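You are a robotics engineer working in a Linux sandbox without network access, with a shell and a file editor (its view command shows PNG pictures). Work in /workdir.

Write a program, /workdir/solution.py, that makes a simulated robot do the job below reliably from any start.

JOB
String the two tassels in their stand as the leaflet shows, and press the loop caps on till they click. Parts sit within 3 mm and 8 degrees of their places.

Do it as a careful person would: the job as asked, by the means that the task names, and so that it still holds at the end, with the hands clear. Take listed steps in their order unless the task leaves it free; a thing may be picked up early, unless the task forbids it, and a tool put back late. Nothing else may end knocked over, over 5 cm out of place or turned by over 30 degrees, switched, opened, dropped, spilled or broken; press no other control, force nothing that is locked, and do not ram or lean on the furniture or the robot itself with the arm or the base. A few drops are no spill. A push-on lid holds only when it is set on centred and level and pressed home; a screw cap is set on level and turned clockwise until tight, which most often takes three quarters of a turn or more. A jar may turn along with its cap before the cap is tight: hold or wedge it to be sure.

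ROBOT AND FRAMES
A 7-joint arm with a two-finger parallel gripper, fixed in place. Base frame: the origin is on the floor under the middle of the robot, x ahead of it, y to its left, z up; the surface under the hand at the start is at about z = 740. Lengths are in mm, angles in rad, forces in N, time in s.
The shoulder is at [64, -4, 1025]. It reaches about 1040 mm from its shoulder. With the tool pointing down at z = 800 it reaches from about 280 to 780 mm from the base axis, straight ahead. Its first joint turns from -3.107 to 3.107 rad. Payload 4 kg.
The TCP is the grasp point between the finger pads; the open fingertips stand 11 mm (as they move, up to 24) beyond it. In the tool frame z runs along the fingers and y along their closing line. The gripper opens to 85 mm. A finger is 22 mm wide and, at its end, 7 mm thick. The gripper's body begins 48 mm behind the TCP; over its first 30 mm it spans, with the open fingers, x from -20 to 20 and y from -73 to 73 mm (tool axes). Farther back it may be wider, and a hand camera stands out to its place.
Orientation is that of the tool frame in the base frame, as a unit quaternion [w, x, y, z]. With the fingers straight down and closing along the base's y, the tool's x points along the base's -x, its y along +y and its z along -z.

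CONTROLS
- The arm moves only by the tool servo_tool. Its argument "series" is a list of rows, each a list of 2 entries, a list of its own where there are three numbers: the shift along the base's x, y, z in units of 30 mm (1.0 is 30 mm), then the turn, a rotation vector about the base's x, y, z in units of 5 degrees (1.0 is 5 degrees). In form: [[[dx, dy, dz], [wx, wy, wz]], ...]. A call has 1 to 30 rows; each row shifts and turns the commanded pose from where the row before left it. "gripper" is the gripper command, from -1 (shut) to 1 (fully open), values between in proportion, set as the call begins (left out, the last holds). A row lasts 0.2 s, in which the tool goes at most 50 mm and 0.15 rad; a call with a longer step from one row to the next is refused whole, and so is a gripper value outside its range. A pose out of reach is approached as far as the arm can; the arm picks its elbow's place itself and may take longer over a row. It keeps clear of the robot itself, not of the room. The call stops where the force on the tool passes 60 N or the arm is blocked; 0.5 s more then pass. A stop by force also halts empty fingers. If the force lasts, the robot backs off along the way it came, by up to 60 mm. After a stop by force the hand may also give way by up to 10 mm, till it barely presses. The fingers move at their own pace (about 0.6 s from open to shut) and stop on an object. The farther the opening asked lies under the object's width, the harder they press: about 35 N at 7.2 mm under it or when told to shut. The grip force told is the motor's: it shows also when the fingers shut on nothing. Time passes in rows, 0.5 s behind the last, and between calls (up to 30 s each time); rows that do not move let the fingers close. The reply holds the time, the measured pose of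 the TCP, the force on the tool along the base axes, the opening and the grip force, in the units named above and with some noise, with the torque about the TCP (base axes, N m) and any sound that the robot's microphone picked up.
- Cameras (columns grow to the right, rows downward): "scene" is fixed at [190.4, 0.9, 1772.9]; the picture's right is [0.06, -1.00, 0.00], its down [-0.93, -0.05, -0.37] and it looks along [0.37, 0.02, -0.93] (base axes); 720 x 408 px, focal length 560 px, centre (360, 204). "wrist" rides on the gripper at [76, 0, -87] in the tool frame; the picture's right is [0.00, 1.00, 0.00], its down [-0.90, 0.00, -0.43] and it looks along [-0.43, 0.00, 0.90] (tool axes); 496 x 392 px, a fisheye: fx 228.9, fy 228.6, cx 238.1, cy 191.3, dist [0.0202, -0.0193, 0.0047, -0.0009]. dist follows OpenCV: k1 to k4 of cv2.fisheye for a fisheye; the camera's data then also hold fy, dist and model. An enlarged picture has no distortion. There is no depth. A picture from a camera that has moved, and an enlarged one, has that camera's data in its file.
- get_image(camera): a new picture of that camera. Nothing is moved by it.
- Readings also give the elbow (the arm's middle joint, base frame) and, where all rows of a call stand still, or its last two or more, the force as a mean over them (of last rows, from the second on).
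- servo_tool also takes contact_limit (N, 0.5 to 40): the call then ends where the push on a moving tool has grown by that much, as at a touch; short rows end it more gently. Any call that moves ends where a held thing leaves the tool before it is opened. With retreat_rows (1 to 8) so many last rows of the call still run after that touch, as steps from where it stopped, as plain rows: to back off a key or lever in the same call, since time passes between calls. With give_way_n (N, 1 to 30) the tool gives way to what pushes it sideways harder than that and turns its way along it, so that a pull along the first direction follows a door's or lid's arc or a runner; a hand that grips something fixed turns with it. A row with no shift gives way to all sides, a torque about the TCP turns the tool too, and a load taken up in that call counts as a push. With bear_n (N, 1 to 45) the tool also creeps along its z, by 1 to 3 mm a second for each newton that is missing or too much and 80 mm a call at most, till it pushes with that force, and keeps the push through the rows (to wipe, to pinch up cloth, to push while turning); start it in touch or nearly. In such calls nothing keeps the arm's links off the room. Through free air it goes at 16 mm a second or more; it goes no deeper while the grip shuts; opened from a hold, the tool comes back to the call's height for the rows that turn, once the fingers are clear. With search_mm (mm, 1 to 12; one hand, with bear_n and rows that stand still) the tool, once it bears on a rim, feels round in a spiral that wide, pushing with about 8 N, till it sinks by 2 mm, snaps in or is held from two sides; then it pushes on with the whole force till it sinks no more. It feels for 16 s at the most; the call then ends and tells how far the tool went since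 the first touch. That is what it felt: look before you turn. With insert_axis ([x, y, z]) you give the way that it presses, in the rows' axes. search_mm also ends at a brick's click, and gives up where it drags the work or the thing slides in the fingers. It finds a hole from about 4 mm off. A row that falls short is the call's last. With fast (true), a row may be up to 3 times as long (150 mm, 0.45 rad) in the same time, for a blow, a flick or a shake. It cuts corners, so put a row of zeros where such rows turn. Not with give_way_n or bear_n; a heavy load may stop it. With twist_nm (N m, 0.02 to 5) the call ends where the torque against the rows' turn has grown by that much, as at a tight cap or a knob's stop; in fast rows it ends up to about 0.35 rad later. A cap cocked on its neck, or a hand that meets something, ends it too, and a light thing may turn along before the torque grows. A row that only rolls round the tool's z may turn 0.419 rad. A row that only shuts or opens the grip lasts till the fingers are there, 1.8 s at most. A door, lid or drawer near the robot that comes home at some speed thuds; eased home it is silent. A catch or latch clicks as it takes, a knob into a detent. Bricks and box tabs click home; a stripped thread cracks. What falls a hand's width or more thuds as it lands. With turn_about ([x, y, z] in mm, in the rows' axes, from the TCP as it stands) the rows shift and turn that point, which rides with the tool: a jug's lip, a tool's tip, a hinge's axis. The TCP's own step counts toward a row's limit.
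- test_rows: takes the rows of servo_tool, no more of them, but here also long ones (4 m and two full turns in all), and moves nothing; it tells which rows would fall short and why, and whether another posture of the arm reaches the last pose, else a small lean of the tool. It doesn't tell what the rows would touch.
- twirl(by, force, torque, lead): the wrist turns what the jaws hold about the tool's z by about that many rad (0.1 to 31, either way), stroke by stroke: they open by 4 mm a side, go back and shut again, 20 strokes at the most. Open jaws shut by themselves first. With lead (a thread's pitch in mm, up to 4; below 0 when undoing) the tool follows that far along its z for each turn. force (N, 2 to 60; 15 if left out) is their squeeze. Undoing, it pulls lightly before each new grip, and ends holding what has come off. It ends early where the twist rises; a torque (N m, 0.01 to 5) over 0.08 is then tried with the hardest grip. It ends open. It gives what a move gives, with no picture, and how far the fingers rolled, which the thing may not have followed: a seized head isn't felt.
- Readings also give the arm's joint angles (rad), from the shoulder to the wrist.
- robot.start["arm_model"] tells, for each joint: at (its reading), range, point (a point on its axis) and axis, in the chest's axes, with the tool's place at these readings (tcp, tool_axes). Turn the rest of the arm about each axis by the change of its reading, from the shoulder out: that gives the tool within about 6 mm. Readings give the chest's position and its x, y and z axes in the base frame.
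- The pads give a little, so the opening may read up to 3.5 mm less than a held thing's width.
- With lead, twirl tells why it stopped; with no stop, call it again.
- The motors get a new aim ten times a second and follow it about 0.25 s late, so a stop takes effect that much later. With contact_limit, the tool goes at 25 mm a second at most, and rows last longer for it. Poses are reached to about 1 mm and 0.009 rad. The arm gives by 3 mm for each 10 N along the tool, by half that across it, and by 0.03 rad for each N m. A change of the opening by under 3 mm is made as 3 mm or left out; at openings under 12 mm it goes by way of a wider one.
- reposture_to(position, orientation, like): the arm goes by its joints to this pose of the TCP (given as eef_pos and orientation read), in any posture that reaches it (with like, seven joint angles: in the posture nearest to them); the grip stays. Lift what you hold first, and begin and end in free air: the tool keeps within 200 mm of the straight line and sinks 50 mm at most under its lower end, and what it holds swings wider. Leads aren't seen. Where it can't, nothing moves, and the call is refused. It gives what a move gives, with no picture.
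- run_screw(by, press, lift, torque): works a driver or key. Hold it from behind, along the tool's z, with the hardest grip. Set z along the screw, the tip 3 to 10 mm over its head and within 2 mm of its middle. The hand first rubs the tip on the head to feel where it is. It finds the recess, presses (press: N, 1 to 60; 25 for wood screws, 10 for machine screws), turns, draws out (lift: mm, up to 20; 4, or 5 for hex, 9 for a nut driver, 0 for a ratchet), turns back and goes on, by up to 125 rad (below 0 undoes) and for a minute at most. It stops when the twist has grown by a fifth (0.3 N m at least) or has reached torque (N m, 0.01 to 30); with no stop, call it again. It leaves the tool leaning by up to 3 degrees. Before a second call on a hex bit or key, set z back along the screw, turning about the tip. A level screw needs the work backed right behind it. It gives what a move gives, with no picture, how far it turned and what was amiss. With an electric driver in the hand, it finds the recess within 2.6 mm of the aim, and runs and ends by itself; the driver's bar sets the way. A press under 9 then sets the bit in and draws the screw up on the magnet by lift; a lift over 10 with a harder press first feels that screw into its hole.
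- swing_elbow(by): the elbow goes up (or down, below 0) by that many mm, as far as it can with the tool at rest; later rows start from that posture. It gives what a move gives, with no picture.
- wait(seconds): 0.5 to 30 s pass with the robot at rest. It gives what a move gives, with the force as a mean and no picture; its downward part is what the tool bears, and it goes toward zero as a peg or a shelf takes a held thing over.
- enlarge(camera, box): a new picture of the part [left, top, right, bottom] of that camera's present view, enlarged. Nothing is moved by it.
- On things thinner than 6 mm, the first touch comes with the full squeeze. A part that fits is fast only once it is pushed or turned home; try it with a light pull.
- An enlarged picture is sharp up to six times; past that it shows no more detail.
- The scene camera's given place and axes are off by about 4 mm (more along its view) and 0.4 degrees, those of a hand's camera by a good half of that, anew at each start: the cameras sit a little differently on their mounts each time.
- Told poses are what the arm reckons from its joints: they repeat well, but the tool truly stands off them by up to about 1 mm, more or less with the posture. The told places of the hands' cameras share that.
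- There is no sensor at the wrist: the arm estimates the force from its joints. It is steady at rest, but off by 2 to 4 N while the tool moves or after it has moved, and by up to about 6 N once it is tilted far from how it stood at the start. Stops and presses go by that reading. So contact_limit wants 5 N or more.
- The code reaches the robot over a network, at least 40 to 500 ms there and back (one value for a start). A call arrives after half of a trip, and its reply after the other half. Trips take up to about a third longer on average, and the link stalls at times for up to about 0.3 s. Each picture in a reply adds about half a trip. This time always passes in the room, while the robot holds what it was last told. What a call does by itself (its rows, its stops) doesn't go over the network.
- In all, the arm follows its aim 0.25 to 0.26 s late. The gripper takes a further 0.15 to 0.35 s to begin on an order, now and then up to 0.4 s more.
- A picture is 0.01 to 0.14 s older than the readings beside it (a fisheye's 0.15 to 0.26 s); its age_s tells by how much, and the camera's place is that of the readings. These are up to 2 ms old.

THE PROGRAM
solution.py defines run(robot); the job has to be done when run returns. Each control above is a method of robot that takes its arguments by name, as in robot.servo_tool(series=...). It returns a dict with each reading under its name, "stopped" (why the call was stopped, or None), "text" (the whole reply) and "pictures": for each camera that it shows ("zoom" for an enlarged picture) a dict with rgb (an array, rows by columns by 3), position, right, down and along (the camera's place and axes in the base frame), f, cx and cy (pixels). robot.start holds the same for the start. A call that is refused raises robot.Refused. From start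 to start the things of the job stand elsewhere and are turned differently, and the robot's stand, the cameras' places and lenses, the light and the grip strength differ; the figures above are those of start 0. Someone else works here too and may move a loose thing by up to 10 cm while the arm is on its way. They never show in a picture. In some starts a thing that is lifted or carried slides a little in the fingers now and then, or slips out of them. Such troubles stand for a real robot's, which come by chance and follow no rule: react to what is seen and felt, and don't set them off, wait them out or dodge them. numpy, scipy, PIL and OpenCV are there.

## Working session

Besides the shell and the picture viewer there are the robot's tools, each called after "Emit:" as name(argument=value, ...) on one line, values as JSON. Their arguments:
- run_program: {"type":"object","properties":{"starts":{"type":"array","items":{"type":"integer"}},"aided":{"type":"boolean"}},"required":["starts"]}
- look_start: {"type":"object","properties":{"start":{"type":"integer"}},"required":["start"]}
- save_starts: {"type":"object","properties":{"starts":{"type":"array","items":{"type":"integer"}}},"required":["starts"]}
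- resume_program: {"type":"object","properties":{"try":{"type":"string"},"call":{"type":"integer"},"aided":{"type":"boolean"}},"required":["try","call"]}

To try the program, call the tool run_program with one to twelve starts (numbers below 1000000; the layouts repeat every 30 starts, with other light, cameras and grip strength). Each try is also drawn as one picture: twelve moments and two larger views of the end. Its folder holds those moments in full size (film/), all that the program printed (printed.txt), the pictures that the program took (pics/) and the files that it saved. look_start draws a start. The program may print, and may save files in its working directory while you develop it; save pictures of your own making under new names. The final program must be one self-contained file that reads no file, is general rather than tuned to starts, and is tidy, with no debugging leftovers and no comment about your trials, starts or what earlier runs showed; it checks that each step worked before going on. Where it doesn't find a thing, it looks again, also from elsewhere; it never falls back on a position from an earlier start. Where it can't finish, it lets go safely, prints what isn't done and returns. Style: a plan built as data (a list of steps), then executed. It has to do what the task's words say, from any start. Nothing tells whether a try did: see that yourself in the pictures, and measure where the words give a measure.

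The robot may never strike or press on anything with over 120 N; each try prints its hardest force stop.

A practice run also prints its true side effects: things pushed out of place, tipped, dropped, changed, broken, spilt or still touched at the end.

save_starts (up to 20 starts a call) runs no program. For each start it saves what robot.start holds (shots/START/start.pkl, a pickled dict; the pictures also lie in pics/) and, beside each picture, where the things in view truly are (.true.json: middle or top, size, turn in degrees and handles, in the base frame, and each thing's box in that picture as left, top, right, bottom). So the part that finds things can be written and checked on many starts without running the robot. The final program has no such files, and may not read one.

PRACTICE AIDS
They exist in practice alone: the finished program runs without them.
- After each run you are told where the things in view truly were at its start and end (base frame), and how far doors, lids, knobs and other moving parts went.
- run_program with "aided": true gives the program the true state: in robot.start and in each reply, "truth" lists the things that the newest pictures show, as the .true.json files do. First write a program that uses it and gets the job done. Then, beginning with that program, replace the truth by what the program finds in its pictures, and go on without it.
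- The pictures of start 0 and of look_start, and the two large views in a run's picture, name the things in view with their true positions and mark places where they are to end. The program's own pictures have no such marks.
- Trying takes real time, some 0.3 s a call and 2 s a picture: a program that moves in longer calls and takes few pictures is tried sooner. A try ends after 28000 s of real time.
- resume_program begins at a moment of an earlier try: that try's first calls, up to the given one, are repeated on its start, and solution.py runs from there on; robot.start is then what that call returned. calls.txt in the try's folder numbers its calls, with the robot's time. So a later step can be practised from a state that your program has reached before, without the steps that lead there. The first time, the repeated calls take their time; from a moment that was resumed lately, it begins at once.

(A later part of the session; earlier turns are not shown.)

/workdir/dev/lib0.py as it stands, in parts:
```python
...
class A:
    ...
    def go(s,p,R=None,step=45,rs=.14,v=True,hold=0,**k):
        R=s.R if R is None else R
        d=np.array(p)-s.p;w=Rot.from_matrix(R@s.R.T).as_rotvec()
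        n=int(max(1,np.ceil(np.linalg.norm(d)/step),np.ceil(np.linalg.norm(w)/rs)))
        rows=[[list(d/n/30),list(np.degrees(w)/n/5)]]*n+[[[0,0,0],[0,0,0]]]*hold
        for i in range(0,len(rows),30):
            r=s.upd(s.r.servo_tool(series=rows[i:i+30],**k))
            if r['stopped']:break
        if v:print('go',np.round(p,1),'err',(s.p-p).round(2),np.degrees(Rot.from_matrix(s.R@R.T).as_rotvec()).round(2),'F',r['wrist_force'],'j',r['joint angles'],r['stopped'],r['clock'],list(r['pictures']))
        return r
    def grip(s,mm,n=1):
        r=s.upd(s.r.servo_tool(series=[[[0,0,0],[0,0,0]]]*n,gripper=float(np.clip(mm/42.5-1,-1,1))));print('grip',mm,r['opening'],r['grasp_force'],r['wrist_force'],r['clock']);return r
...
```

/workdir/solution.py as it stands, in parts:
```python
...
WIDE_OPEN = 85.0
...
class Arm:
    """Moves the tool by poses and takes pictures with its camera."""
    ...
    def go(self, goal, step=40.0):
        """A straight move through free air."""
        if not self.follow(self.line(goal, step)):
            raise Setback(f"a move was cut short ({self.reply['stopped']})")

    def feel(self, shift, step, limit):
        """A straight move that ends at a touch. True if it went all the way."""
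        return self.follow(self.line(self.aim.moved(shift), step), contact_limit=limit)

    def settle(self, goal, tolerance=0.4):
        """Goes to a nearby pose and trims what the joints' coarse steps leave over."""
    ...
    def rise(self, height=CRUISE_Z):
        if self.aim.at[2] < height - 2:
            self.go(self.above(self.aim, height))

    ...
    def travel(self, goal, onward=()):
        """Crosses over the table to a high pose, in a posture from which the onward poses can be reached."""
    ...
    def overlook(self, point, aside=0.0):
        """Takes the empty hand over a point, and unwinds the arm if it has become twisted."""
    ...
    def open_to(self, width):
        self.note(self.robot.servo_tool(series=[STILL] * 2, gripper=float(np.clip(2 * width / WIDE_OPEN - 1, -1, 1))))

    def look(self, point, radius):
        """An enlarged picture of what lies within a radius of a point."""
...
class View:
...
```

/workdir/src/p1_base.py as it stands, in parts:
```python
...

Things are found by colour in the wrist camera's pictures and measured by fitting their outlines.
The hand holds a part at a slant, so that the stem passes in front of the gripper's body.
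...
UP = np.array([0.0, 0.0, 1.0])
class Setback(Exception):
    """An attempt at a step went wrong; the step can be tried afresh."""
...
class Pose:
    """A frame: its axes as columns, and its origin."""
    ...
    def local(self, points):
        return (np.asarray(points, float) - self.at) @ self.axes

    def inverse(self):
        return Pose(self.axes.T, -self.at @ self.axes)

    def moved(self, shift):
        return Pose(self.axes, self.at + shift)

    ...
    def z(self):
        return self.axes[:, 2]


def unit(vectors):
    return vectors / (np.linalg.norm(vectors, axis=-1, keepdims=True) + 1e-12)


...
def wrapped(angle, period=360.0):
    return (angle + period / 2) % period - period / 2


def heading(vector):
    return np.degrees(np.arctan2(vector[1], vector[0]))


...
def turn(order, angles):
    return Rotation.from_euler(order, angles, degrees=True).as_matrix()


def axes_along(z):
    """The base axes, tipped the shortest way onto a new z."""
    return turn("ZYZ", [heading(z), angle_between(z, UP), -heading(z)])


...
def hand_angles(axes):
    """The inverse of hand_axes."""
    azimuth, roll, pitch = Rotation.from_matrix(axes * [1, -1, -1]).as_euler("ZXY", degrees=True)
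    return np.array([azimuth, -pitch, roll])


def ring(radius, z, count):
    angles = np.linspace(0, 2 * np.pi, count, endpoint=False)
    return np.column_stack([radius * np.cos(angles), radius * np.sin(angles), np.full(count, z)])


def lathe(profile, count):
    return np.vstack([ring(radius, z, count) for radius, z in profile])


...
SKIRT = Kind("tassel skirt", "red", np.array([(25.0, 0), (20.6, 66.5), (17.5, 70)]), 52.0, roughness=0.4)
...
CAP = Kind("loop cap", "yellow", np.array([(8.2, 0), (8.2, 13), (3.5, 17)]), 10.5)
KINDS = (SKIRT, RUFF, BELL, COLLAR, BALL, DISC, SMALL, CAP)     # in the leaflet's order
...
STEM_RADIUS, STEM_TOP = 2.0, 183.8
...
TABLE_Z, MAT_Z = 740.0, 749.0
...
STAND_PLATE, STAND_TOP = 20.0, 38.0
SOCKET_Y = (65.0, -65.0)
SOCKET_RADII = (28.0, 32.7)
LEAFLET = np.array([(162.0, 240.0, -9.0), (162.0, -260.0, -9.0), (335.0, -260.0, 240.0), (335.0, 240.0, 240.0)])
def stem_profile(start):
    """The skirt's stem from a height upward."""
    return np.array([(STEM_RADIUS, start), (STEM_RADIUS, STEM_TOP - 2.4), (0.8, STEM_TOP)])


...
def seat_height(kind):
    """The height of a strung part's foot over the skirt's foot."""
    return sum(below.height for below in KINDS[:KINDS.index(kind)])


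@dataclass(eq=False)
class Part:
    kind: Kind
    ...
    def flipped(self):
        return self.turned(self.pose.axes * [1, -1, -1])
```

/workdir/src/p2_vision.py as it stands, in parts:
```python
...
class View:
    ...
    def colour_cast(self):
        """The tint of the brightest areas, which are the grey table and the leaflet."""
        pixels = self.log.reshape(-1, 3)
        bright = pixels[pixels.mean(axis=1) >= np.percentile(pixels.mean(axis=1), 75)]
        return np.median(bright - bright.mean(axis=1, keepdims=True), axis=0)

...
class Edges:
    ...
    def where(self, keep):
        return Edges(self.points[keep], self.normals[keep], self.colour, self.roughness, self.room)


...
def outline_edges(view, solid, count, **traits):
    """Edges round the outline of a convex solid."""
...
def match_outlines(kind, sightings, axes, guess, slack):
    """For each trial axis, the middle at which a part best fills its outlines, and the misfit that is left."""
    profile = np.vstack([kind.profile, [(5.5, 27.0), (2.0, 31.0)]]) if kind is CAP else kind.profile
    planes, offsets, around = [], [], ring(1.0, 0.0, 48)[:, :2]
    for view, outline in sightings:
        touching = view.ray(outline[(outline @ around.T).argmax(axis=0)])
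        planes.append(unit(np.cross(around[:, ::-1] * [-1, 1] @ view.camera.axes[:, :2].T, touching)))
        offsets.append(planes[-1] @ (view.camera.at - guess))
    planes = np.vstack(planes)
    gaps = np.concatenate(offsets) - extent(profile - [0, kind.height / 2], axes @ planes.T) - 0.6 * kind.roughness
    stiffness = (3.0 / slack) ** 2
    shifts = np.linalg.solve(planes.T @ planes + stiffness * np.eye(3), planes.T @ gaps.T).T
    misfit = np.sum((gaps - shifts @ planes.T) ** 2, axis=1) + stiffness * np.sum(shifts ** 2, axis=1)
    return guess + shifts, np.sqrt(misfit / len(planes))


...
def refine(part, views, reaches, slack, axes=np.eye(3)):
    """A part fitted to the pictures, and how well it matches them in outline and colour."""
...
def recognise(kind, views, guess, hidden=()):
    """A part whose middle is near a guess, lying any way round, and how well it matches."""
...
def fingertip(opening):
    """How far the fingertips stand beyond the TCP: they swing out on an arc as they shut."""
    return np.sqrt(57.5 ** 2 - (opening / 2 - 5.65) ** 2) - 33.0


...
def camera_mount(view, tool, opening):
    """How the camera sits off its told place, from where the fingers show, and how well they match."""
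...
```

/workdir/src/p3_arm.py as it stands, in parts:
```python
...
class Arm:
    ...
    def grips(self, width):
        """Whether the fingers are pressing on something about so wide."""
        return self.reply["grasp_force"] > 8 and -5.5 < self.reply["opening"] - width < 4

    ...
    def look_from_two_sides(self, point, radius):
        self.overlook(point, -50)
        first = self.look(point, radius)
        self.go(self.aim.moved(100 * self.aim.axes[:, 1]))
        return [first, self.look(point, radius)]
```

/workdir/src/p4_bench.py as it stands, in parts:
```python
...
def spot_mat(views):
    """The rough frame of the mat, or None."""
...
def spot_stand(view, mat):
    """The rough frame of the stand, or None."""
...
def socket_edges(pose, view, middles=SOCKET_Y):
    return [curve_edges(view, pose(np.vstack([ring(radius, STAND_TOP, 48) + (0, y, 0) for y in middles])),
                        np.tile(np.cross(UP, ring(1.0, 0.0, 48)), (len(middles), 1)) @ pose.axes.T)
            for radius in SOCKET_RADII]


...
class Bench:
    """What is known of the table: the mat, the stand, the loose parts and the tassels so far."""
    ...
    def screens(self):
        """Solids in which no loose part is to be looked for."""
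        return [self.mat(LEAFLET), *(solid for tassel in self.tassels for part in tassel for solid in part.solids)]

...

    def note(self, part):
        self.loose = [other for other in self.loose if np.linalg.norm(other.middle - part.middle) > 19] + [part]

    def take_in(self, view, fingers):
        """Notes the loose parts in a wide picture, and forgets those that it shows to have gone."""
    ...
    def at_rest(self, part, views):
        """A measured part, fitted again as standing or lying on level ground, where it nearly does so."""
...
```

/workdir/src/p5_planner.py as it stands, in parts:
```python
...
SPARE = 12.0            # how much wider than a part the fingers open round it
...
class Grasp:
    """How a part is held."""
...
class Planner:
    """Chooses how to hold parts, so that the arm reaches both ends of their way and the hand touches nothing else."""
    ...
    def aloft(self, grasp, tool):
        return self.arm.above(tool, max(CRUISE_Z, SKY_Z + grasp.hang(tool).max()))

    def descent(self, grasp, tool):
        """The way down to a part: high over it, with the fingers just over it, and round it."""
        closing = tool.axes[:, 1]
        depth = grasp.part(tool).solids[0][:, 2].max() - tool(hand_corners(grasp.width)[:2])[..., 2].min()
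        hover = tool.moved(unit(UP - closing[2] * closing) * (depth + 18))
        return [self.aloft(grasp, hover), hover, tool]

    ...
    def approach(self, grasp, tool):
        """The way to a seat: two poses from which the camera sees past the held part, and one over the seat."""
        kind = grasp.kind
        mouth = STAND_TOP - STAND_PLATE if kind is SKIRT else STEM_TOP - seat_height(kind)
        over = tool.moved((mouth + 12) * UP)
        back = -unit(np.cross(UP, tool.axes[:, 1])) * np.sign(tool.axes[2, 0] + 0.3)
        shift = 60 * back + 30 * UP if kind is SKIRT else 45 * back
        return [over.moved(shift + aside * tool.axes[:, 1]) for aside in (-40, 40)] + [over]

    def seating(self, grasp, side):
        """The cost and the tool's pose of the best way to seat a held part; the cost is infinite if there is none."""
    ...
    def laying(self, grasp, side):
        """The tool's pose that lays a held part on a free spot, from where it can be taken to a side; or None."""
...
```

View /workdir/a.png

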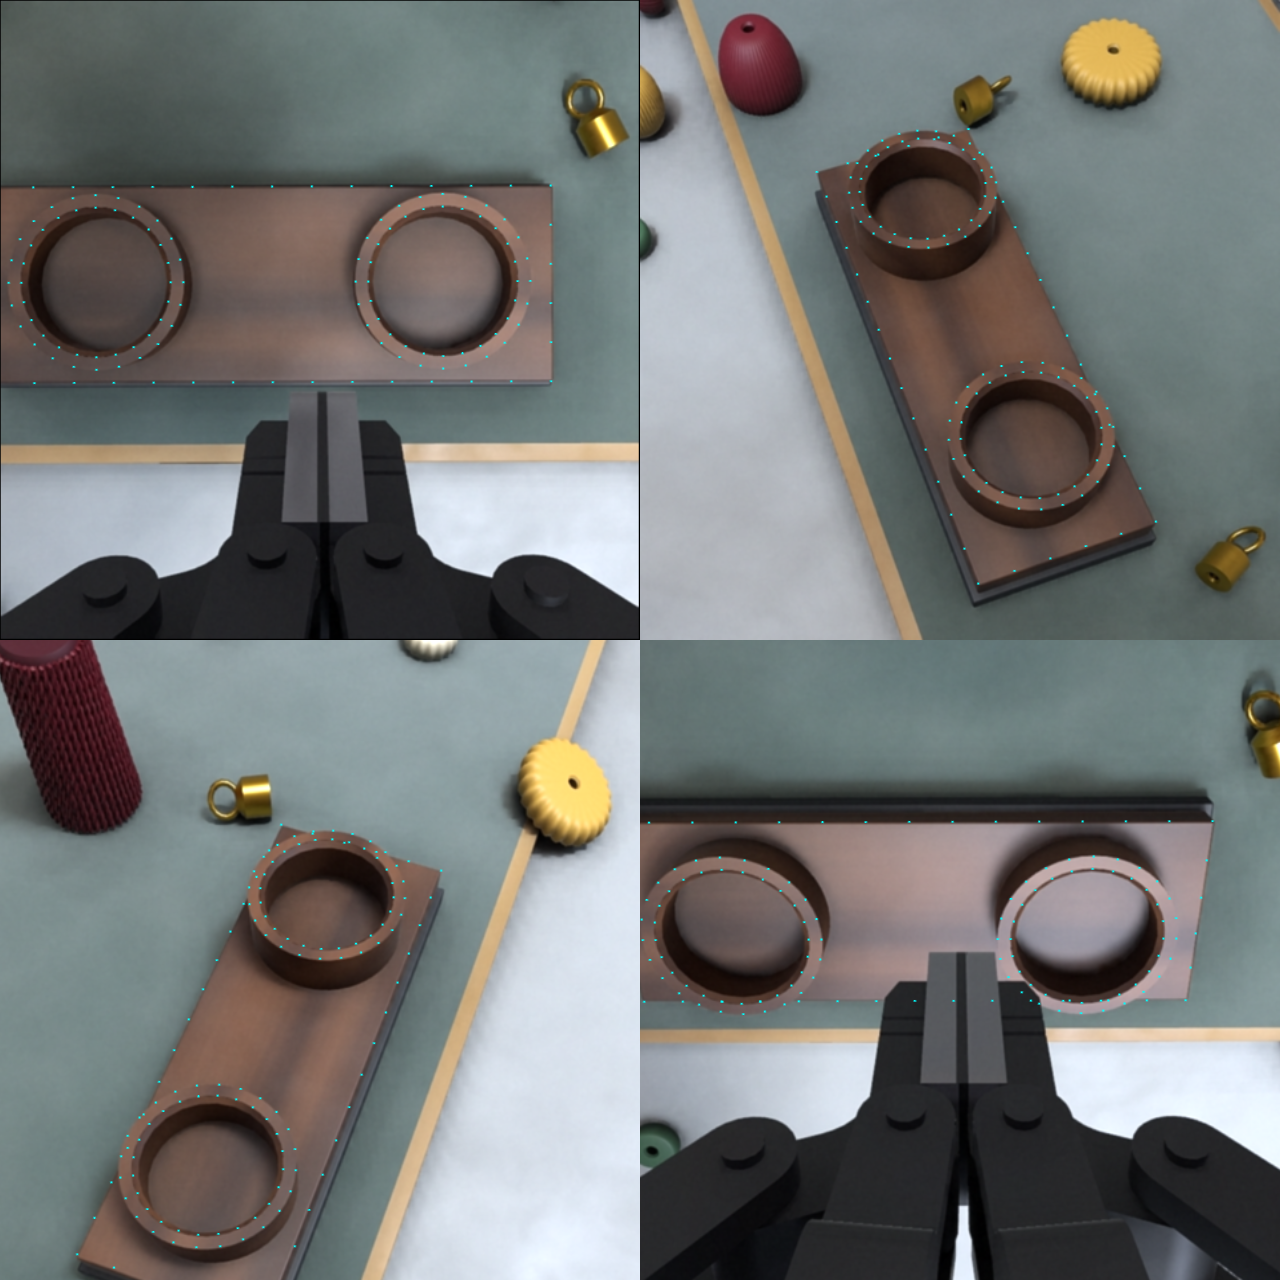

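```bash
cd /workdir && sed -i 's/SOCKET_RADII = (28.0, 32.7)/SOCKET_RADII = (28.2, 32.9)/' src/p1_base.py && cat > src/p6_job.py <<'E'
# ---------------------------------------------------------------- the job

ATTEMPTS = 8
TOUCH = 6.0
PRESS = 40.0
SQUEEZE = 12.0          # how far under a part's width the fingers are told to shut
SURVEY_Z = 1085.0
# Spots on the table, in the mat's frame, over which the hand looks for parts.
NEAR_SPOTS = [(20, 0), (20, 310), (-230, 310), (-230, 0), (-230, -310), (20, -310)]
FAR_SPOTS = [(-100, -520), (170, -430), (-100, -150), (90, -130), (90, 130), (-100, 150), (170, 430), (-100, 520)]


class Job:
    def __init__(self, robot):
        self.robot = robot
        self.arm = Arm(robot)
        self.bench = self.planner = None
        self.grasp = None

    # -------- finding things

    def locate_mat(self):
        """The mat's rough frame, from the scene camera or else from a sweep of the hand."""
        picture = self.robot.get_image(camera="scene")["pictures"]["scene"]
        mat = spot_mat([View(picture, cast=View(picture).colour_cast())])
        if mat is None:
            spots = [self.arm.shoulder * [1, 1, 0] + turn("Z", bearing) @ (550, 0, MAT_Z) for bearing in range(-120, 121, 30)]
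            mat = spot_mat([self.look_wide(spot) for spot in spots])
        if mat is None:
            raise Setback("the mat is not in sight")
        return mat

    def look_wide(self, spot):
        self.arm.overlook(spot, height=SURVEY_Z)
        return self.arm.look(spot, 250)

    def calibrate(self, mat):
        """Finds the tint of the light, and how the wrist camera sits on the hand."""
        arm = self.arm
        for x, y in ((-180, 0), (0, 250), (0, -250)):
            arm.mount, arm.cast = None, 0.0
            arm.cast = self.look_wide(mat((x, y, 0))).colour_cast()
            view = arm.look(arm.pose.at, 55)
            arm.mount, match = camera_mount(view, arm.pose, arm.reply["opening"])
            if match > 0.8:
                return
        raise Setback("the fingers are not clear in the picture")

    def survey(self, step):
        """Finds the mat, the stand and the loose parts."""
        arm = self.arm
        arm.open_to(WIDE_OPEN)
        mat = self.locate_mat()
        self.calibrate(mat)
        views, fingers = zip(*((self.look_wide(mat((x, y, 0))), arm.fingers()) for x, y in NEAR_SPOTS))
        level = ((20.0, 20.0, 0.01), (0.01, 0.01, 3.0))
        mat, _ = fit(spot_mat(views) or mat, views, mat_edges, (15, 8, 4, 2), level)
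        stand = next(filter(None, (spot_stand(view, mat) for view in views)), None)
        if stand is None:
            raise Setback("the stand is not in sight")
        stand, match = fit(stand, arm.look_from_two_sides(stand(STAND_PLATE * UP), 135), stand_edges, (5, 3, 2, 1), level)
        if match < 0.4:
            raise Setback("the stand is not clear in the pictures")
        self.bench = Bench(mat, stand)
        self.planner = Planner(arm, self.bench)
        for view, hand in zip(views, fingers):
            self.bench.take_in(view, hand)

    def look_round(self, spot):
        view = self.look_wide(spot)
        self.bench.take_in(view, self.arm.fingers())

    def sightings(self, kind, near):
        """Yields parts of a kind: first those already noted, then what a search of the table turns up."""
        bench, tried = self.bench, []
        spots = [sorted(bench.mat([(x, y, 0) for x, y in group]), key=lambda spot: np.linalg.norm(spot - self.arm.pose.at))
                 for group in (NEAR_SPOTS, FAR_SPOTS)]
        spots = spots[0] + spots[1]
        while True:
            fresh = [part for part in bench.loose
                     if part.kind is kind and all(np.linalg.norm(part.middle - spot) > 15 for spot in tried)]
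            if fresh:
                part = min(fresh, key=lambda part: np.linalg.norm(part.middle - near))
                tried.append(part.middle)
                yield part
            elif spots:
                self.look_round(spots.pop(0))
            else:
                return

    def measure(self, sighting):
        """A closer look at a noted part and its neighbours. Returns the part, or None if it is not there."""
        arm, bench, kind = self.arm, self.bench, sighting.kind
        views = arm.look_from_two_sides(sighting.middle, 110 if kind is SKIRT else 45)
        bench.take_in(arm.look(sighting.middle, 190), arm.fingers())
        part, match = recognise(kind, views, sighting.middle, bench.screens())
        bench.forget(sighting.middle)
        if match < 0.6:
            return None
        part = bench.at_rest(part, views)
        bench.note(part)
        return part

    # -------- taking and laying down

    def fetch(self, kind, side):
        """Takes up a part, held so that it can be seated; one that lies awkwardly is first laid down better."""
        awkward = []
        for sighting in self.sightings(kind, self.bench.seat(kind, side).at):
            part = self.measure(sighting)
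            if part is None:
                continue
            choice = self.planner.grasp(part, side)
            if choice is None and (detour := self.planner.grasp(part)):
                self.pick(part, *detour)
                part = self.measure(self.lay_down(side))
                choice = part and self.planner.grasp(part, side)
            if choice:
                self.pick(part, *choice)
                return
            awkward.append(part)
        raise Setback(f"no {kind.name} is " + ("within the hand's reach" if awkward else "in sight"))

    def pick(self, part, grasp, tool):
        arm, kind = self.arm, part.kind
        high, hover, _ = self.planner.descent(grasp, tool)
        arm.open_to(grasp.width + SPARE)
        arm.travel(high, [hover, tool])
        arm.go(hover, 25)
        view = arm.look(part.middle, kind.radius + 12)
        seen, match = refine(part, [view], (3, 2, 1, 0.7), ((3.0, 3.0, 0.1), 0.1))
        shift = seen.middle - part.middle
        if match < 0.55 or np.linalg.norm(shift) > 4.5:
            raise Setback(f"the {kind.name} is no longer where it was")
        tool = tool.moved(shift)
        arm.go(hover.moved(shift))
        if arm.feel(tool.at - arm.aim.at, 5, TOUCH + 2):
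            arm.settle(tool, 0.6)
        elif arm.pose.at[2] - tool.at[2] < 2.5:
            arm.go(arm.aim.moved(1.2 * UP))
        else:
            raise Setback(f"the fingers met something on their way to the {kind.name}")
        arm.open_to(grasp.width - SQUEEZE)
        if not arm.grips(grasp.width):
            raise Setback(f"the fingers did not close on the {kind.name} as expected")
        self.grasp = Grasp(kind, arm.pose.inverse() @ tool @ grasp.grip, grasp.width)
        self.bench.forget(part.middle)
        arm.go(hover.moved(shift), 10)
        arm.go(high, 30)
        self.check_grip()

    def check_grip(self):
        if not self.arm.grips(self.grasp.width):
            raise Setback(f"the {self.grasp.kind.name} has left the fingers")

    def look_at_held(self):
        """Measures how the part sits in the fingers by now."""
        arm, kind = self.arm, self.grasp.kind
        view = arm.look(self.grasp.part(arm.pose).middle, 75 if kind is SKIRT else kind.radius + 10)
        self.check_grip()
        expected = self.grasp.part(arm.pose)
        part, match = refine(expected, [view], (4, 2.5, 1.5, 1, 0.7), ((1.0, 1.0, 1.0), (1.5, 3.0, 1.5)), arm.pose.axes)
        if match < 0.6:
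            part, match = recognise(kind, [view], expected.middle)
        if match < 0.5:
            raise Setback(f"the {kind.name} is not clear in the fingers")
        self.grasp = Grasp(kind, arm.pose.inverse() @ part.pose, self.grasp.width)

    def let_go(self):
        """Opens the fingers and lifts them clear. Returns the part as it was left."""
        arm, grasp = self.arm, self.grasp
        part = grasp.part(arm.pose)
        arm.open_to(grasp.width + SPARE)
        self.grasp = None
        high, hover, _ = self.planner.descent(grasp, arm.aim)
        arm.go(hover, 15)
        arm.go(high, 30)
        arm.open_to(WIDE_OPEN)
        return part

    def lay_down(self, side=None):
        """Lays the held part on a free spot of the table, and returns it."""
        arm = self.arm
        tool = self.planner.laying(self.grasp, side) or self.planner.laying(self.grasp, None)
        if tool is None:
            raise Setback(f"there is no free spot for the {self.grasp.kind.name}")
        high, hover, _ = self.planner.descent(self.grasp, tool)
        arm.travel(high, [hover, tool])
        arm.go(hover, 25)
        if not arm.feel(tool.at - hover.at, 4, TOUCH):
            arm.go(arm.aim.moved(UP))
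        part = self.let_go()
        self.bench.note(part)
        return part

    # -------- seating parts

    def locate_socket(self, views, side):
        stand, match = fit(self.bench.stand, views, lambda pose, view: socket_edges(pose, view, [SOCKET_Y[side]]),
                           (2.5, 1.5, 1, 0.7), ((2.0, 2.0, 0.5), 0.01))
        if match < 0.5:
            raise Setback("the socket is not clear in the pictures")
        return stand((0.0, SOCKET_Y[side], STAND_TOP))

    def locate_stem(self, views, kind, side):
        skirt, profile = self.bench.tassels[side][0].pose, stem_profile(max(seat_height(kind), STEM_TOP - 25))

        def edges(pose, view):
            outline = outline_edges(view, pose(lathe(profile, 16)), 60, colour="yellow")
            return [outline.where(pose.local(outline.points)[:, 2] > profile[0, 1] + 1)]

        trials = [fit(skirt.moved(shift), views, edges, (1.5, 1, 0.6, 0.6), ((3.0, 3.0, 0.7), 0.5), STEM_TOP * UP)
                  for shift in [np.zeros(3), *ring(2.5, 0.0, 6)]]
        stem, match = max(trials, key=lambda trial: trial[1])
        if match < 0.4:
            raise Setback("the stem is not clear in the pictures")
        return stem(STEM_TOP * UP)

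    def line_up(self, kind, side):
        """Brings a part just over its socket or stem. Returns the tool's pose at which it is seated."""
        if self.grasp is None:
            self.fetch(kind, side)
        arm, planner = self.arm, self.planner
        _, tool = planner.seating(self.grasp, side)
        if tool is None:
            self.lay_down(side)
            raise Setback(f"the {kind.name} sat badly in the fingers")
        *viewpoints, over = planner.approach(self.grasp, tool)
        depth, seat = entry_depth(kind), self.bench.seat(kind, side)
        mouth = seat(depth * UP)
        arm.travel(planner.aloft(self.grasp, viewpoints[0]), [*viewpoints, over, tool])
        views = []
        for viewpoint in viewpoints:
            arm.go(viewpoint, 25)
            views.append(arm.look(mouth, 45 if kind is SKIRT else 25))
        planned = self.grasp.part(tool).pose
        self.look_at_held()
        mouth = self.locate_socket(views, side) if kind is SKIRT else self.locate_stem(views, kind, side)
        held = self.grasp.part(tool)
        if kind.reversible and held.pose.z[2] < 0:
            held = held.flipped()
            self.grasp.grip = tool.inverse() @ held.pose
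        axes = axes_along(held.pose.z).T @ held.pose.axes
        if kind is CAP:
            axes = turn("Z", wrapped(heading(planned.axes[:, 0]) - heading(axes[:, 0]), 180)) @ axes
        seated = self.grasp.tool(Pose(axes, mouth - depth * UP))
        if Rotation.from_matrix(seated.axes @ tool.axes.T).magnitude() > np.radians(10):
            raise Setback(f"the {kind.name} has turned in the fingers")
        arm.go(seated.moved((depth + 12) * UP), 20)
        arm.settle(seated.moved((depth + 3) * UP))
        return seated

    def lower(self, seated, height, step):
        """Lowers the held part to a height over its seat, or till it touches. Returns the height that it is at."""
        self.arm.feel((seated.at[2] + height - self.arm.pose.at[2]) * UP, step, TOUCH)
        self.check_grip()
        return self.arm.pose.at[2] - seated.at[2]

    def set_in(self, step):
        """Stands a skirt in its socket, or strings a part on its stem."""
        kind, depth = step.kind, entry_depth(step.kind)
        seated = self.line_up(kind, step.side)
        if self.lower(seated, depth - 10, 2) > depth - 8:
            raise Setback(f"the {kind.name} caught on its way in")
        height = self.lower(seated, 1.0, 5)
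        if height > 7 and (kind is SKIRT or height > depth - kind.height):
            raise Setback(f"the {kind.name} stuck short of its place")
        if self.arm.reply["stopped"]:
            self.arm.go(self.arm.aim.moved(UP))
        self.let_go()
        self.confirm(step)

    def press_on(self, step):
        """Presses a cap onto its stem till it clicks."""
        arm = self.arm
        seated = self.line_up(CAP, step.side)
        self.lower(seated, 0.0, 2)
        for _ in range(14):
            arm.go(arm.aim.moved(-1.5 * UP))
            if "click" in arm.reply["text"] or arm.reply["wrist_force"][2] > PRESS:
                break
        arm.go(Pose(arm.aim.axes, np.r_[arm.aim.at[:2], arm.pose.at[2] + 0.5]))
        self.let_go()
        self.confirm(step)

    def confirm(self, step):
        """Checks in two pictures that a part sits in its place, and counts it to its tassel."""
        kind, seat = step.kind, Part(step.kind, self.bench.seat(step.kind, step.side))
        views = self.arm.look_from_two_sides(seat.middle, kind.radius + 12)
        part, match = refine(seat, views, (4, 2.5, 1.5, 1), (3.0, (2.0, 2.0, 10.0)))
        error = part.middle - seat.middle
        if match < 0.5 or np.abs(error).max() > 3 or part.tilt > 8:
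            raise Setback(f"the {kind.name} is not seen in its place")
        self.bench.tassels[step.side].append(seat)

    def stand_clear(self, step=None):
        self.arm.rise(SURVEY_Z)

    # -------- carrying out the plan

    def recover(self):
        """After a setback: lifts the hand clear, with the part if it still has it."""
        arm = self.arm
        arm.note(self.robot.wait(seconds=1.0))
        if self.grasp and arm.reply["grasp_force"] > 8:
            arm.go(self.planner.aloft(self.grasp, arm.aim), 15)
            return
        if self.grasp or arm.reply["grasp_force"] > 8:
            arm.open_to(arm.reply["opening"] + SQUEEZE + SPARE)
        self.grasp = None
        arm.rise()
        arm.open_to(WIDE_OPEN)

    def carry_out(self, step):
        """Tries a step till it is done. False if it could not be."""
        for _ in range(ATTEMPTS):
            try:
                step.action(self, step)
                return True
            except Setback as setback:
                print(f"{step.text}: {setback}")
                self.recover()
        return False


@dataclass(frozen=True)
class Step:
    text: str
    action: callable
    kind: Kind = None
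    side: int = None


SIDES = ("left", "right")
PLAN = [
    Step("find the stand and the parts", Job.survey),
    *(Step(f"stand a skirt in the {name} socket", Job.set_in, SKIRT, side) for side, name in enumerate(SIDES)),
    *(Step(f"string the {name} {kind.name}", Job.set_in, kind, side)
      for kind in KINDS[1:-1] for side, name in enumerate(SIDES)),
    *(Step(f"press the {name} loop cap on", Job.press_on, CAP, side) for side, name in enumerate(SIDES)),
    Step("take the hand clear", Job.stand_clear),
]


def run(robot):
    job = Job(robot)
    for index, step in enumerate(PLAN):
        if not job.carry_out(step):
            print("Not done:", "; ".join(left.text for left in PLAN[index:]))
            return
    print("Both tassels are strung and capped.")
E
python - <<'E'
b=open('src/p4_bench.py').read()
b=b.replace('''    def note(self, part):
        self.loose = [other for other in self.loose if np.linalg.norm(other.middle - part.middle) > 19] + [part]
''','''    def forget(self, spot):
        self.loose = [part for part in self.loose if np.linalg.norm(part.middle - spot) > 19]

    def note(self, part):
        self.forget(part.middle)
        self.loose.append(part)
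''')
open('src/p4_bench.py','w').write(b)
p=open('src/p1_base.py').read()
p=p.replace('''@dataclass(eq=False)
class Part:''','''def entry_depth(kind):
    """How far a part goes down from the socket's rim, or the stem's tip, to its seat."""
    return STAND_TOP - STAND_PLATE if kind is SKIRT else STEM_TOP - seat_height(kind)


@dataclass(eq=False)
class Part:''')
open('src/p1_base.py','w').write(p)
p=open('src/p5_planner.py').read()
p=p.replace('''        mouth = STAND_TOP - STAND_PLATE if kind is SKIRT else STEM_TOP - seat_height(kind)
        over = tool.moved((mouth + 12) * UP)
''','''        over = tool.moved((entry_depth(kind) + 12) * UP)
''')
p=p.replace('''        back = -unit(np.cross(UP, tool.axes[:, 1])) * np.sign(tool.axes[2, 0] + 0.3)
''','''        back = np.cross(tool.axes[:, 1], UP) * np.sign(tool.axes[2, 0] + 0.3)
''')
open('src/p5_planner.py','w').write(p)
E
cat > dev/wrap.py <<'E'


# ======== dev logging ========
import pickle as _pk, sys as _sys, traceback as _tb, time as _tm
np.set_printoptions(suppress=True,linewidth=200,precision=1)
_LOG=[];_F=open('trace.txt','w');_CALLS=[]
def _p(*a): print(len(_CALLS),*a,file=_F,flush=True)
class _Rob:
    def __init__(s,r): s.r=r;s.start=r.start;s.Refused=r.Refused;s.truth=[]
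    def __getattr__(s,n):
        def f(**k):
            try: rep=getattr(s.r,n)(**k)
            except s.Refused as e:
                _CALLS.append((n,k,str(e)));_p('REFUSED',n,str(e)[:150]);raise
            d={a:b for a,b in rep.items() if a!='pictures'}
            d['pictures']={c:{a:(cv2.imencode('.png',b)[1] if a=='rgb' else b) for a,b in p.items()} for c,p in rep.get('pictures',{}).items()}
            _CALLS.append((n,k,d))
            if d['pictures']: s.truth=rep.get('truth',[])
            if rep.get('stopped'): _p('  stopped',n,rep['stopped'][:110],rep.get('eef_pos'),rep.get('wrist_force'))
            for ln in rep['text'].split('\n'):
                if any(w in ln for w in('sound','heard','click','thud','microphone')): _p('  SOUND',ln[:200])
            if n=='test_rows' and 'fall short' in rep['text']: _p('  short',rep['text'][:200].replace('\n',' '))
            if n=='reposture_to': _p('  reposture',np.array(rep['joint angles']))
            return rep
        return f
_run=run;_fit=fit
def fit(pose,views,*a,**k):
    r=_fit(pose,views,*a,**k);st=[f.name for f in _tb.extract_stack()[-6:-1] if f.name[0] not in '_<']
    _LOG.append(dict(st=st,call=len(_CALLS),views=[getattr(v,'call',None) for v in views],pose=(pose.axes,pose.at),out=(r[0].axes,r[0].at),match=r[1],step=_S.get('step')))
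    return r
_look=Arm.look;_S={}
def _l(s,*a,**k):
    v=_look(s,*a,**k);v.call=len(_CALLS)-1;return v
Arm.look=_l
def _true(job,part):
    k=part.kind;c=part.pose(UP*(92 if k is SKIRT else 15.8 if k is CAP else k.height/2))
    T=[t for t in job.robot.truth if t['name']==k.name]
    if not T: return ''
    t=min(T,key=lambda t:np.linalg.norm(t['centre']-c));return f"err {c-t['centre']} tilt {t['tilt']} yaw {t['yaw']}"
def _wrap(cls,name,after):
    if not hasattr(cls,name): return
    f=getattr(cls,name)
    def _g(s,*a,**k):
        n=len(_LOG);before=getattr(s,'grasp',None);t=_tm.process_time()
        try: r=f(s,*a,**k)
        except Setback as e:
            _p('  FAIL',name,e,[round(float(l['match']),2) for l in _LOG[n:]][-8:]);raise
        _S['t']=_tm.process_time()-t
        _p(' ',name,after(s,r,a,before),'m',round(float(max([l['match'] for l in _LOG[n:]] or [0])),2));return r
    setattr(cls,name,_g)
def _last(kind): return Part(kind,Pose(*_LOG[-1]['out']))
def _phi(g): return round(np.degrees(np.arctan2(g.grip.z[0],-g.grip.z[2])),1)
_wrap(Job,'measure',lambda s,r,a,b:r and f"{s.bench.mat.local(r.middle)} tilt {r.tilt:.0f} {_true(s,r)}")
_wrap(Job,'calibrate',lambda s,r,a,b:(_S.update(mount=(s.arm.mount.axes,s.arm.mount.at),cast=s.arm.cast),s.arm.mount.at,s.arm.cast*100)[1:])
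_wrap(Planner,'grasp',lambda s,r,a,b:r and f"phi {_phi(r[0])} spot {r[0].grip(r[0].kind.waist*UP)-fingertip(r[0].width)*UP} hand {hand_angles(r[1].axes)} t {_S['t']:.1f}")
_wrap(Job,'pick',lambda s,r,a,b:f"open {s.arm.reply['opening']} shift {_LOG[-1]['out'][1]-_LOG[-1]['pose'][1]}")
_wrap(Job,'look_at_held',lambda s,r,a,b:f"slid {s.grasp.grip(b.kind.waist*UP)-b.grip(b.kind.waist*UP)} turned {Rotation.from_matrix(s.grasp.grip.axes@b.grip.axes.T).as_rotvec(degrees=True)} {_true(s,s.grasp.part(s.arm.pose))}")
_wrap(Job,'locate_stem',lambda s,r,a,b:s.bench.stand.local(r))
_wrap(Job,'locate_socket',lambda s,r,a,b:s.bench.stand.local(r))
_wrap(Job,'line_up',lambda s,r,a,b:f"{s.arm.pose.at-r.at} hand {hand_angles(r.axes)} j {np.array(s.arm.reply['joint angles'])} F {s.arm.reply['wrist_force']}")
_wrap(Job,'lower',lambda s,r,a,b:f"{s.arm.pose.at-a[0].at} F {s.arm.reply['wrist_force']}")
_wrap(Job,'lay_down',lambda s,r,a,b:s.bench.mat.local(r.middle))
_wrap(Job,'confirm',lambda s,r,a,b:f"{_last(a[0].kind).middle-Part(a[0].kind,s.bench.seat(a[0].kind,a[0].side)).middle} tilt {_last(a[0].kind).tilt:.1f} {_true(s,_last(a[0].kind))}")
_co=Job.carry_out
def _c(s,step):
    _S['step']=step.text;_p('STEP',step.text,'t',s.arm.reply['clock'],len(s.bench.loose) if s.bench else '');return _co(s,step)
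Job.carry_out=_c
def run(robot):
    r=_Rob(robot)
    try: _run(r)
    finally:
        _pk.dump(dict(start=robot.start,calls=_CALLS,fits=_LOG,S=_S),open('log.pkl','wb'))
E
cat > build.sh <<'E'
#!/bin/bash
# build.sh [dev]
cd /workdir; python - "$@" <<'P'
import glob,sys
s='\n\n\n'.join(open(f).read().strip('\n') for f in sorted(glob.glob('src/p*.py')))+'\n'
for a in sys.argv[1:]: s+=open('dev/wrap.py' if a=='dev' else a).read()
compile(s,'solution.py','exec');open('solution.py','w').write(s);print(len(s.split('\n')),'lines')
P
E
chmod +x build.sh; ./build.sh dev; df -h /workdir | tail -1
```

```text
1532 lines
/dev/vda        252G  1.7G   80G   3% /
```

Emit:
run_program(starts=[0,2], aided=true)

```text
start 0: the program ran to its end; ended at 1137 s after 1049 calls; force stops 0; side effects: tassel loop1 is still touched; picture: runs/009_start0/film.png
truly, at the start (base frame, mm): tassel skirt middle [686.0, 401.0, 841.0], turned 144.0 degrees; ruff middle [381.0, 112.0, 746.0], turned 17.0 degrees; bell mould middle [390.0, 248.0, 755.0], turned 59.0 degrees; collar middle [572.0, 325.0, 753.0], turned 143.0 degrees; ball mould middle [603.0, -138.0, 762.0], turned 32.0 degrees; disc bead middle [587.0, 142.0, 753.0], turned -63.0 degrees; small bead middle [668.0, 148.0, 757.0], turned 77.0 degrees; tassel skirt middle [720.0, -155.0, 841.0], turned 10.0 degrees; ruff middle [512.0, -311.0, 755.0], turned 162.0 degrees; bell mould middle [672.0, -336.0, 763.0], turned 110.0 degrees; collar middle [630.0, -218.0, 753.0], turned 150.0 degrees; ball mould middle [693.0, 47.0, 762.0], turned -108.0 degrees; disc bead middle [708.0, -16.0, 753.0], turned 12.0 degrees; small bead middle [436.0, -153.0, 748.0], turned 81.0 degrees; loop cap middle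 [505.0, 222.0, 757.0], turned 12.0 degrees; loop cap middle [723.0, -242.0, 757.0], turned 40.0 degrees
truly, at the end (base frame, mm): tassel skirt middle [523.0, -81.0, 861.0], turned 157.0 degrees; ruff middle [523.0, 50.0, 847.0], turned 74.0 degrees; bell mould middle [524.0, 50.0, 868.0], turned -47.0 degrees; collar middle [523.0, 51.0, 887.0], turned 131.0 degrees; ball mould middle [524.0, -81.0, 905.0], turned 30.0 degrees; disc bead middle [524.0, 51.0, 923.0], turned -32.0 degrees; small bead middle [524.0, 50.0, 936.0], turned 67.0 degrees; tassel skirt middle [523.0, 50.0, 861.0], turned -25.0 degrees; ruff middle [523.0, -80.0, 847.0], turned -148.0 degrees; bell mould middle [523.0, -81.0, 868.0], turned 152.0 degrees; collar middle [523.0, -81.0, 887.0], turned 167.0 degrees; ball mould middle [524.0, 51.0, 905.0], turned -104.0 degrees; disc bead middle [524.0, -81.0, 923.0], turned 2.0 degrees; small bead middle [523.0, -81.0, 936.0], turned 48.0 degrees; loop cap middle [523.0, 50.0, 962.0], turned 73.0 degrees; loop cap middle [464.0, 53.0, 1008.0], turned 89.0 degrees
press the left loop cap on: the loop cap is not seen in its place
press the left loop cap on: the stem is not clear in the pictures
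press the left loop cap on: the loop cap sat badly in the fingers
press the left loop cap on: the stem is not clear in the pictures
press the left loop cap on: the stem is not clear in the pictures
press the left loop cap on: the stem is not clear in the pictures
press the left loop cap on: the stem is not clear in the pictures
press the left loop cap on: the stem is not clear in the pictures
Not done: press the left loop cap on; press the right loop cap on; take the hand clear

start 2: the program ran to its end; ended at 1422 s after 1120 calls; force stops 0; side effects: none; picture: runs/009_start2/film.png
truly, at the start (base frame, mm): tassel skirt middle [669.0, 359.0, 841.0], turned 146.0 degrees; ruff middle [563.0, 519.0, 755.0], turned 109.0 degrees; bell mould middle [681.0, 259.0, 763.0], turned -152.0 degrees; collar middle [504.0, 374.0, 753.0], turned -51.0 degrees; ball mould middle [695.0, 536.0, 762.0], turned -57.0 degrees; disc bead middle [398.0, 313.0, 744.0], turned -49.0 degrees; small bead middle [392.0, 360.0, 748.0], turned -132.0 degrees; tassel skirt middle [652.0, -2.0, 841.0], turned -136.0 degrees; ruff middle [470.0, -69.0, 755.0], turned 153.0 degrees; bell mould middle [686.0, 86.0, 763.0], turned -71.0 degrees; collar middle [458.0, 8.0, 753.0], turned 179.0 degrees; ball mould middle [404.0, -16.0, 753.0], turned -96.0 degrees; disc bead middle [621.0, -74.0, 753.0], turned 150.0 degrees; small bead middle [555.0, 7.0, 757.0], turned -73.0 degrees; loop cap middle [560.0, 597.0, 757.0], turned -106.0 degrees; loop cap middle [566.0, -39.0, 757.0], turned -112.0 degrees
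truly, at the end (base frame, mm): tassel skirt middle [524.0, 250.0, 861.0], turned -172.0 degrees; ruff middle [524.0, 250.0, 847.0], turned 96.0 degrees; bell mould middle [524.0, 250.0, 868.0], turned -77.0 degrees; collar middle [525.0, 250.0, 887.0], turned -49.0 degrees; ball mould middle [523.0, 118.0, 905.0], turned -83.0 degrees; disc bead middle [525.0, 249.0, 923.0], turned -90.0 degrees; small bead middle [525.0, 249.0, 936.0], turned -152.0 degrees; tassel skirt middle [524.0, 118.0, 861.0], turned -81.0 degrees; ruff middle [523.0, 118.0, 847.0], turned 112.0 degrees; bell mould middle [525.0, 118.0, 868.0], turned -55.0 degrees; collar middle [525.0, 118.0, 887.0], turned 140.0 degrees; ball mould middle [525.0, 250.0, 905.0], turned -136.0 degrees; disc bead middle [524.0, 119.0, 923.0], turned 169.0 degrees; small bead middle [524.0, 118.0, 936.0], turned -72.0 degrees; loop cap middle [521.0, 188.0, 785.0], turned 93.0 degrees; loop cap middle [524.0, 250.0, 961.0], turned 89.0 degrees
press the left loop cap on: the loop cap is not seen in its place
press the left loop cap on: the stem is not clear in the pictures
press the left loop cap on: the stem is not clear in the pictures
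press the left loop cap on: the stem is not clear in the pictures
press the left loop cap on: a move was cut short (stopped in row 1: the held thing left the tool; the commanded pose is now the measured one)
press the left loop cap on: no loop cap is within the hand's reach
press the left loop cap on: no loop cap is within the hand's reach
press the left loop cap on: no loop cap is within the hand's reach
Not done: press the left loop cap on; press the right loop cap on; take the hand clear
```

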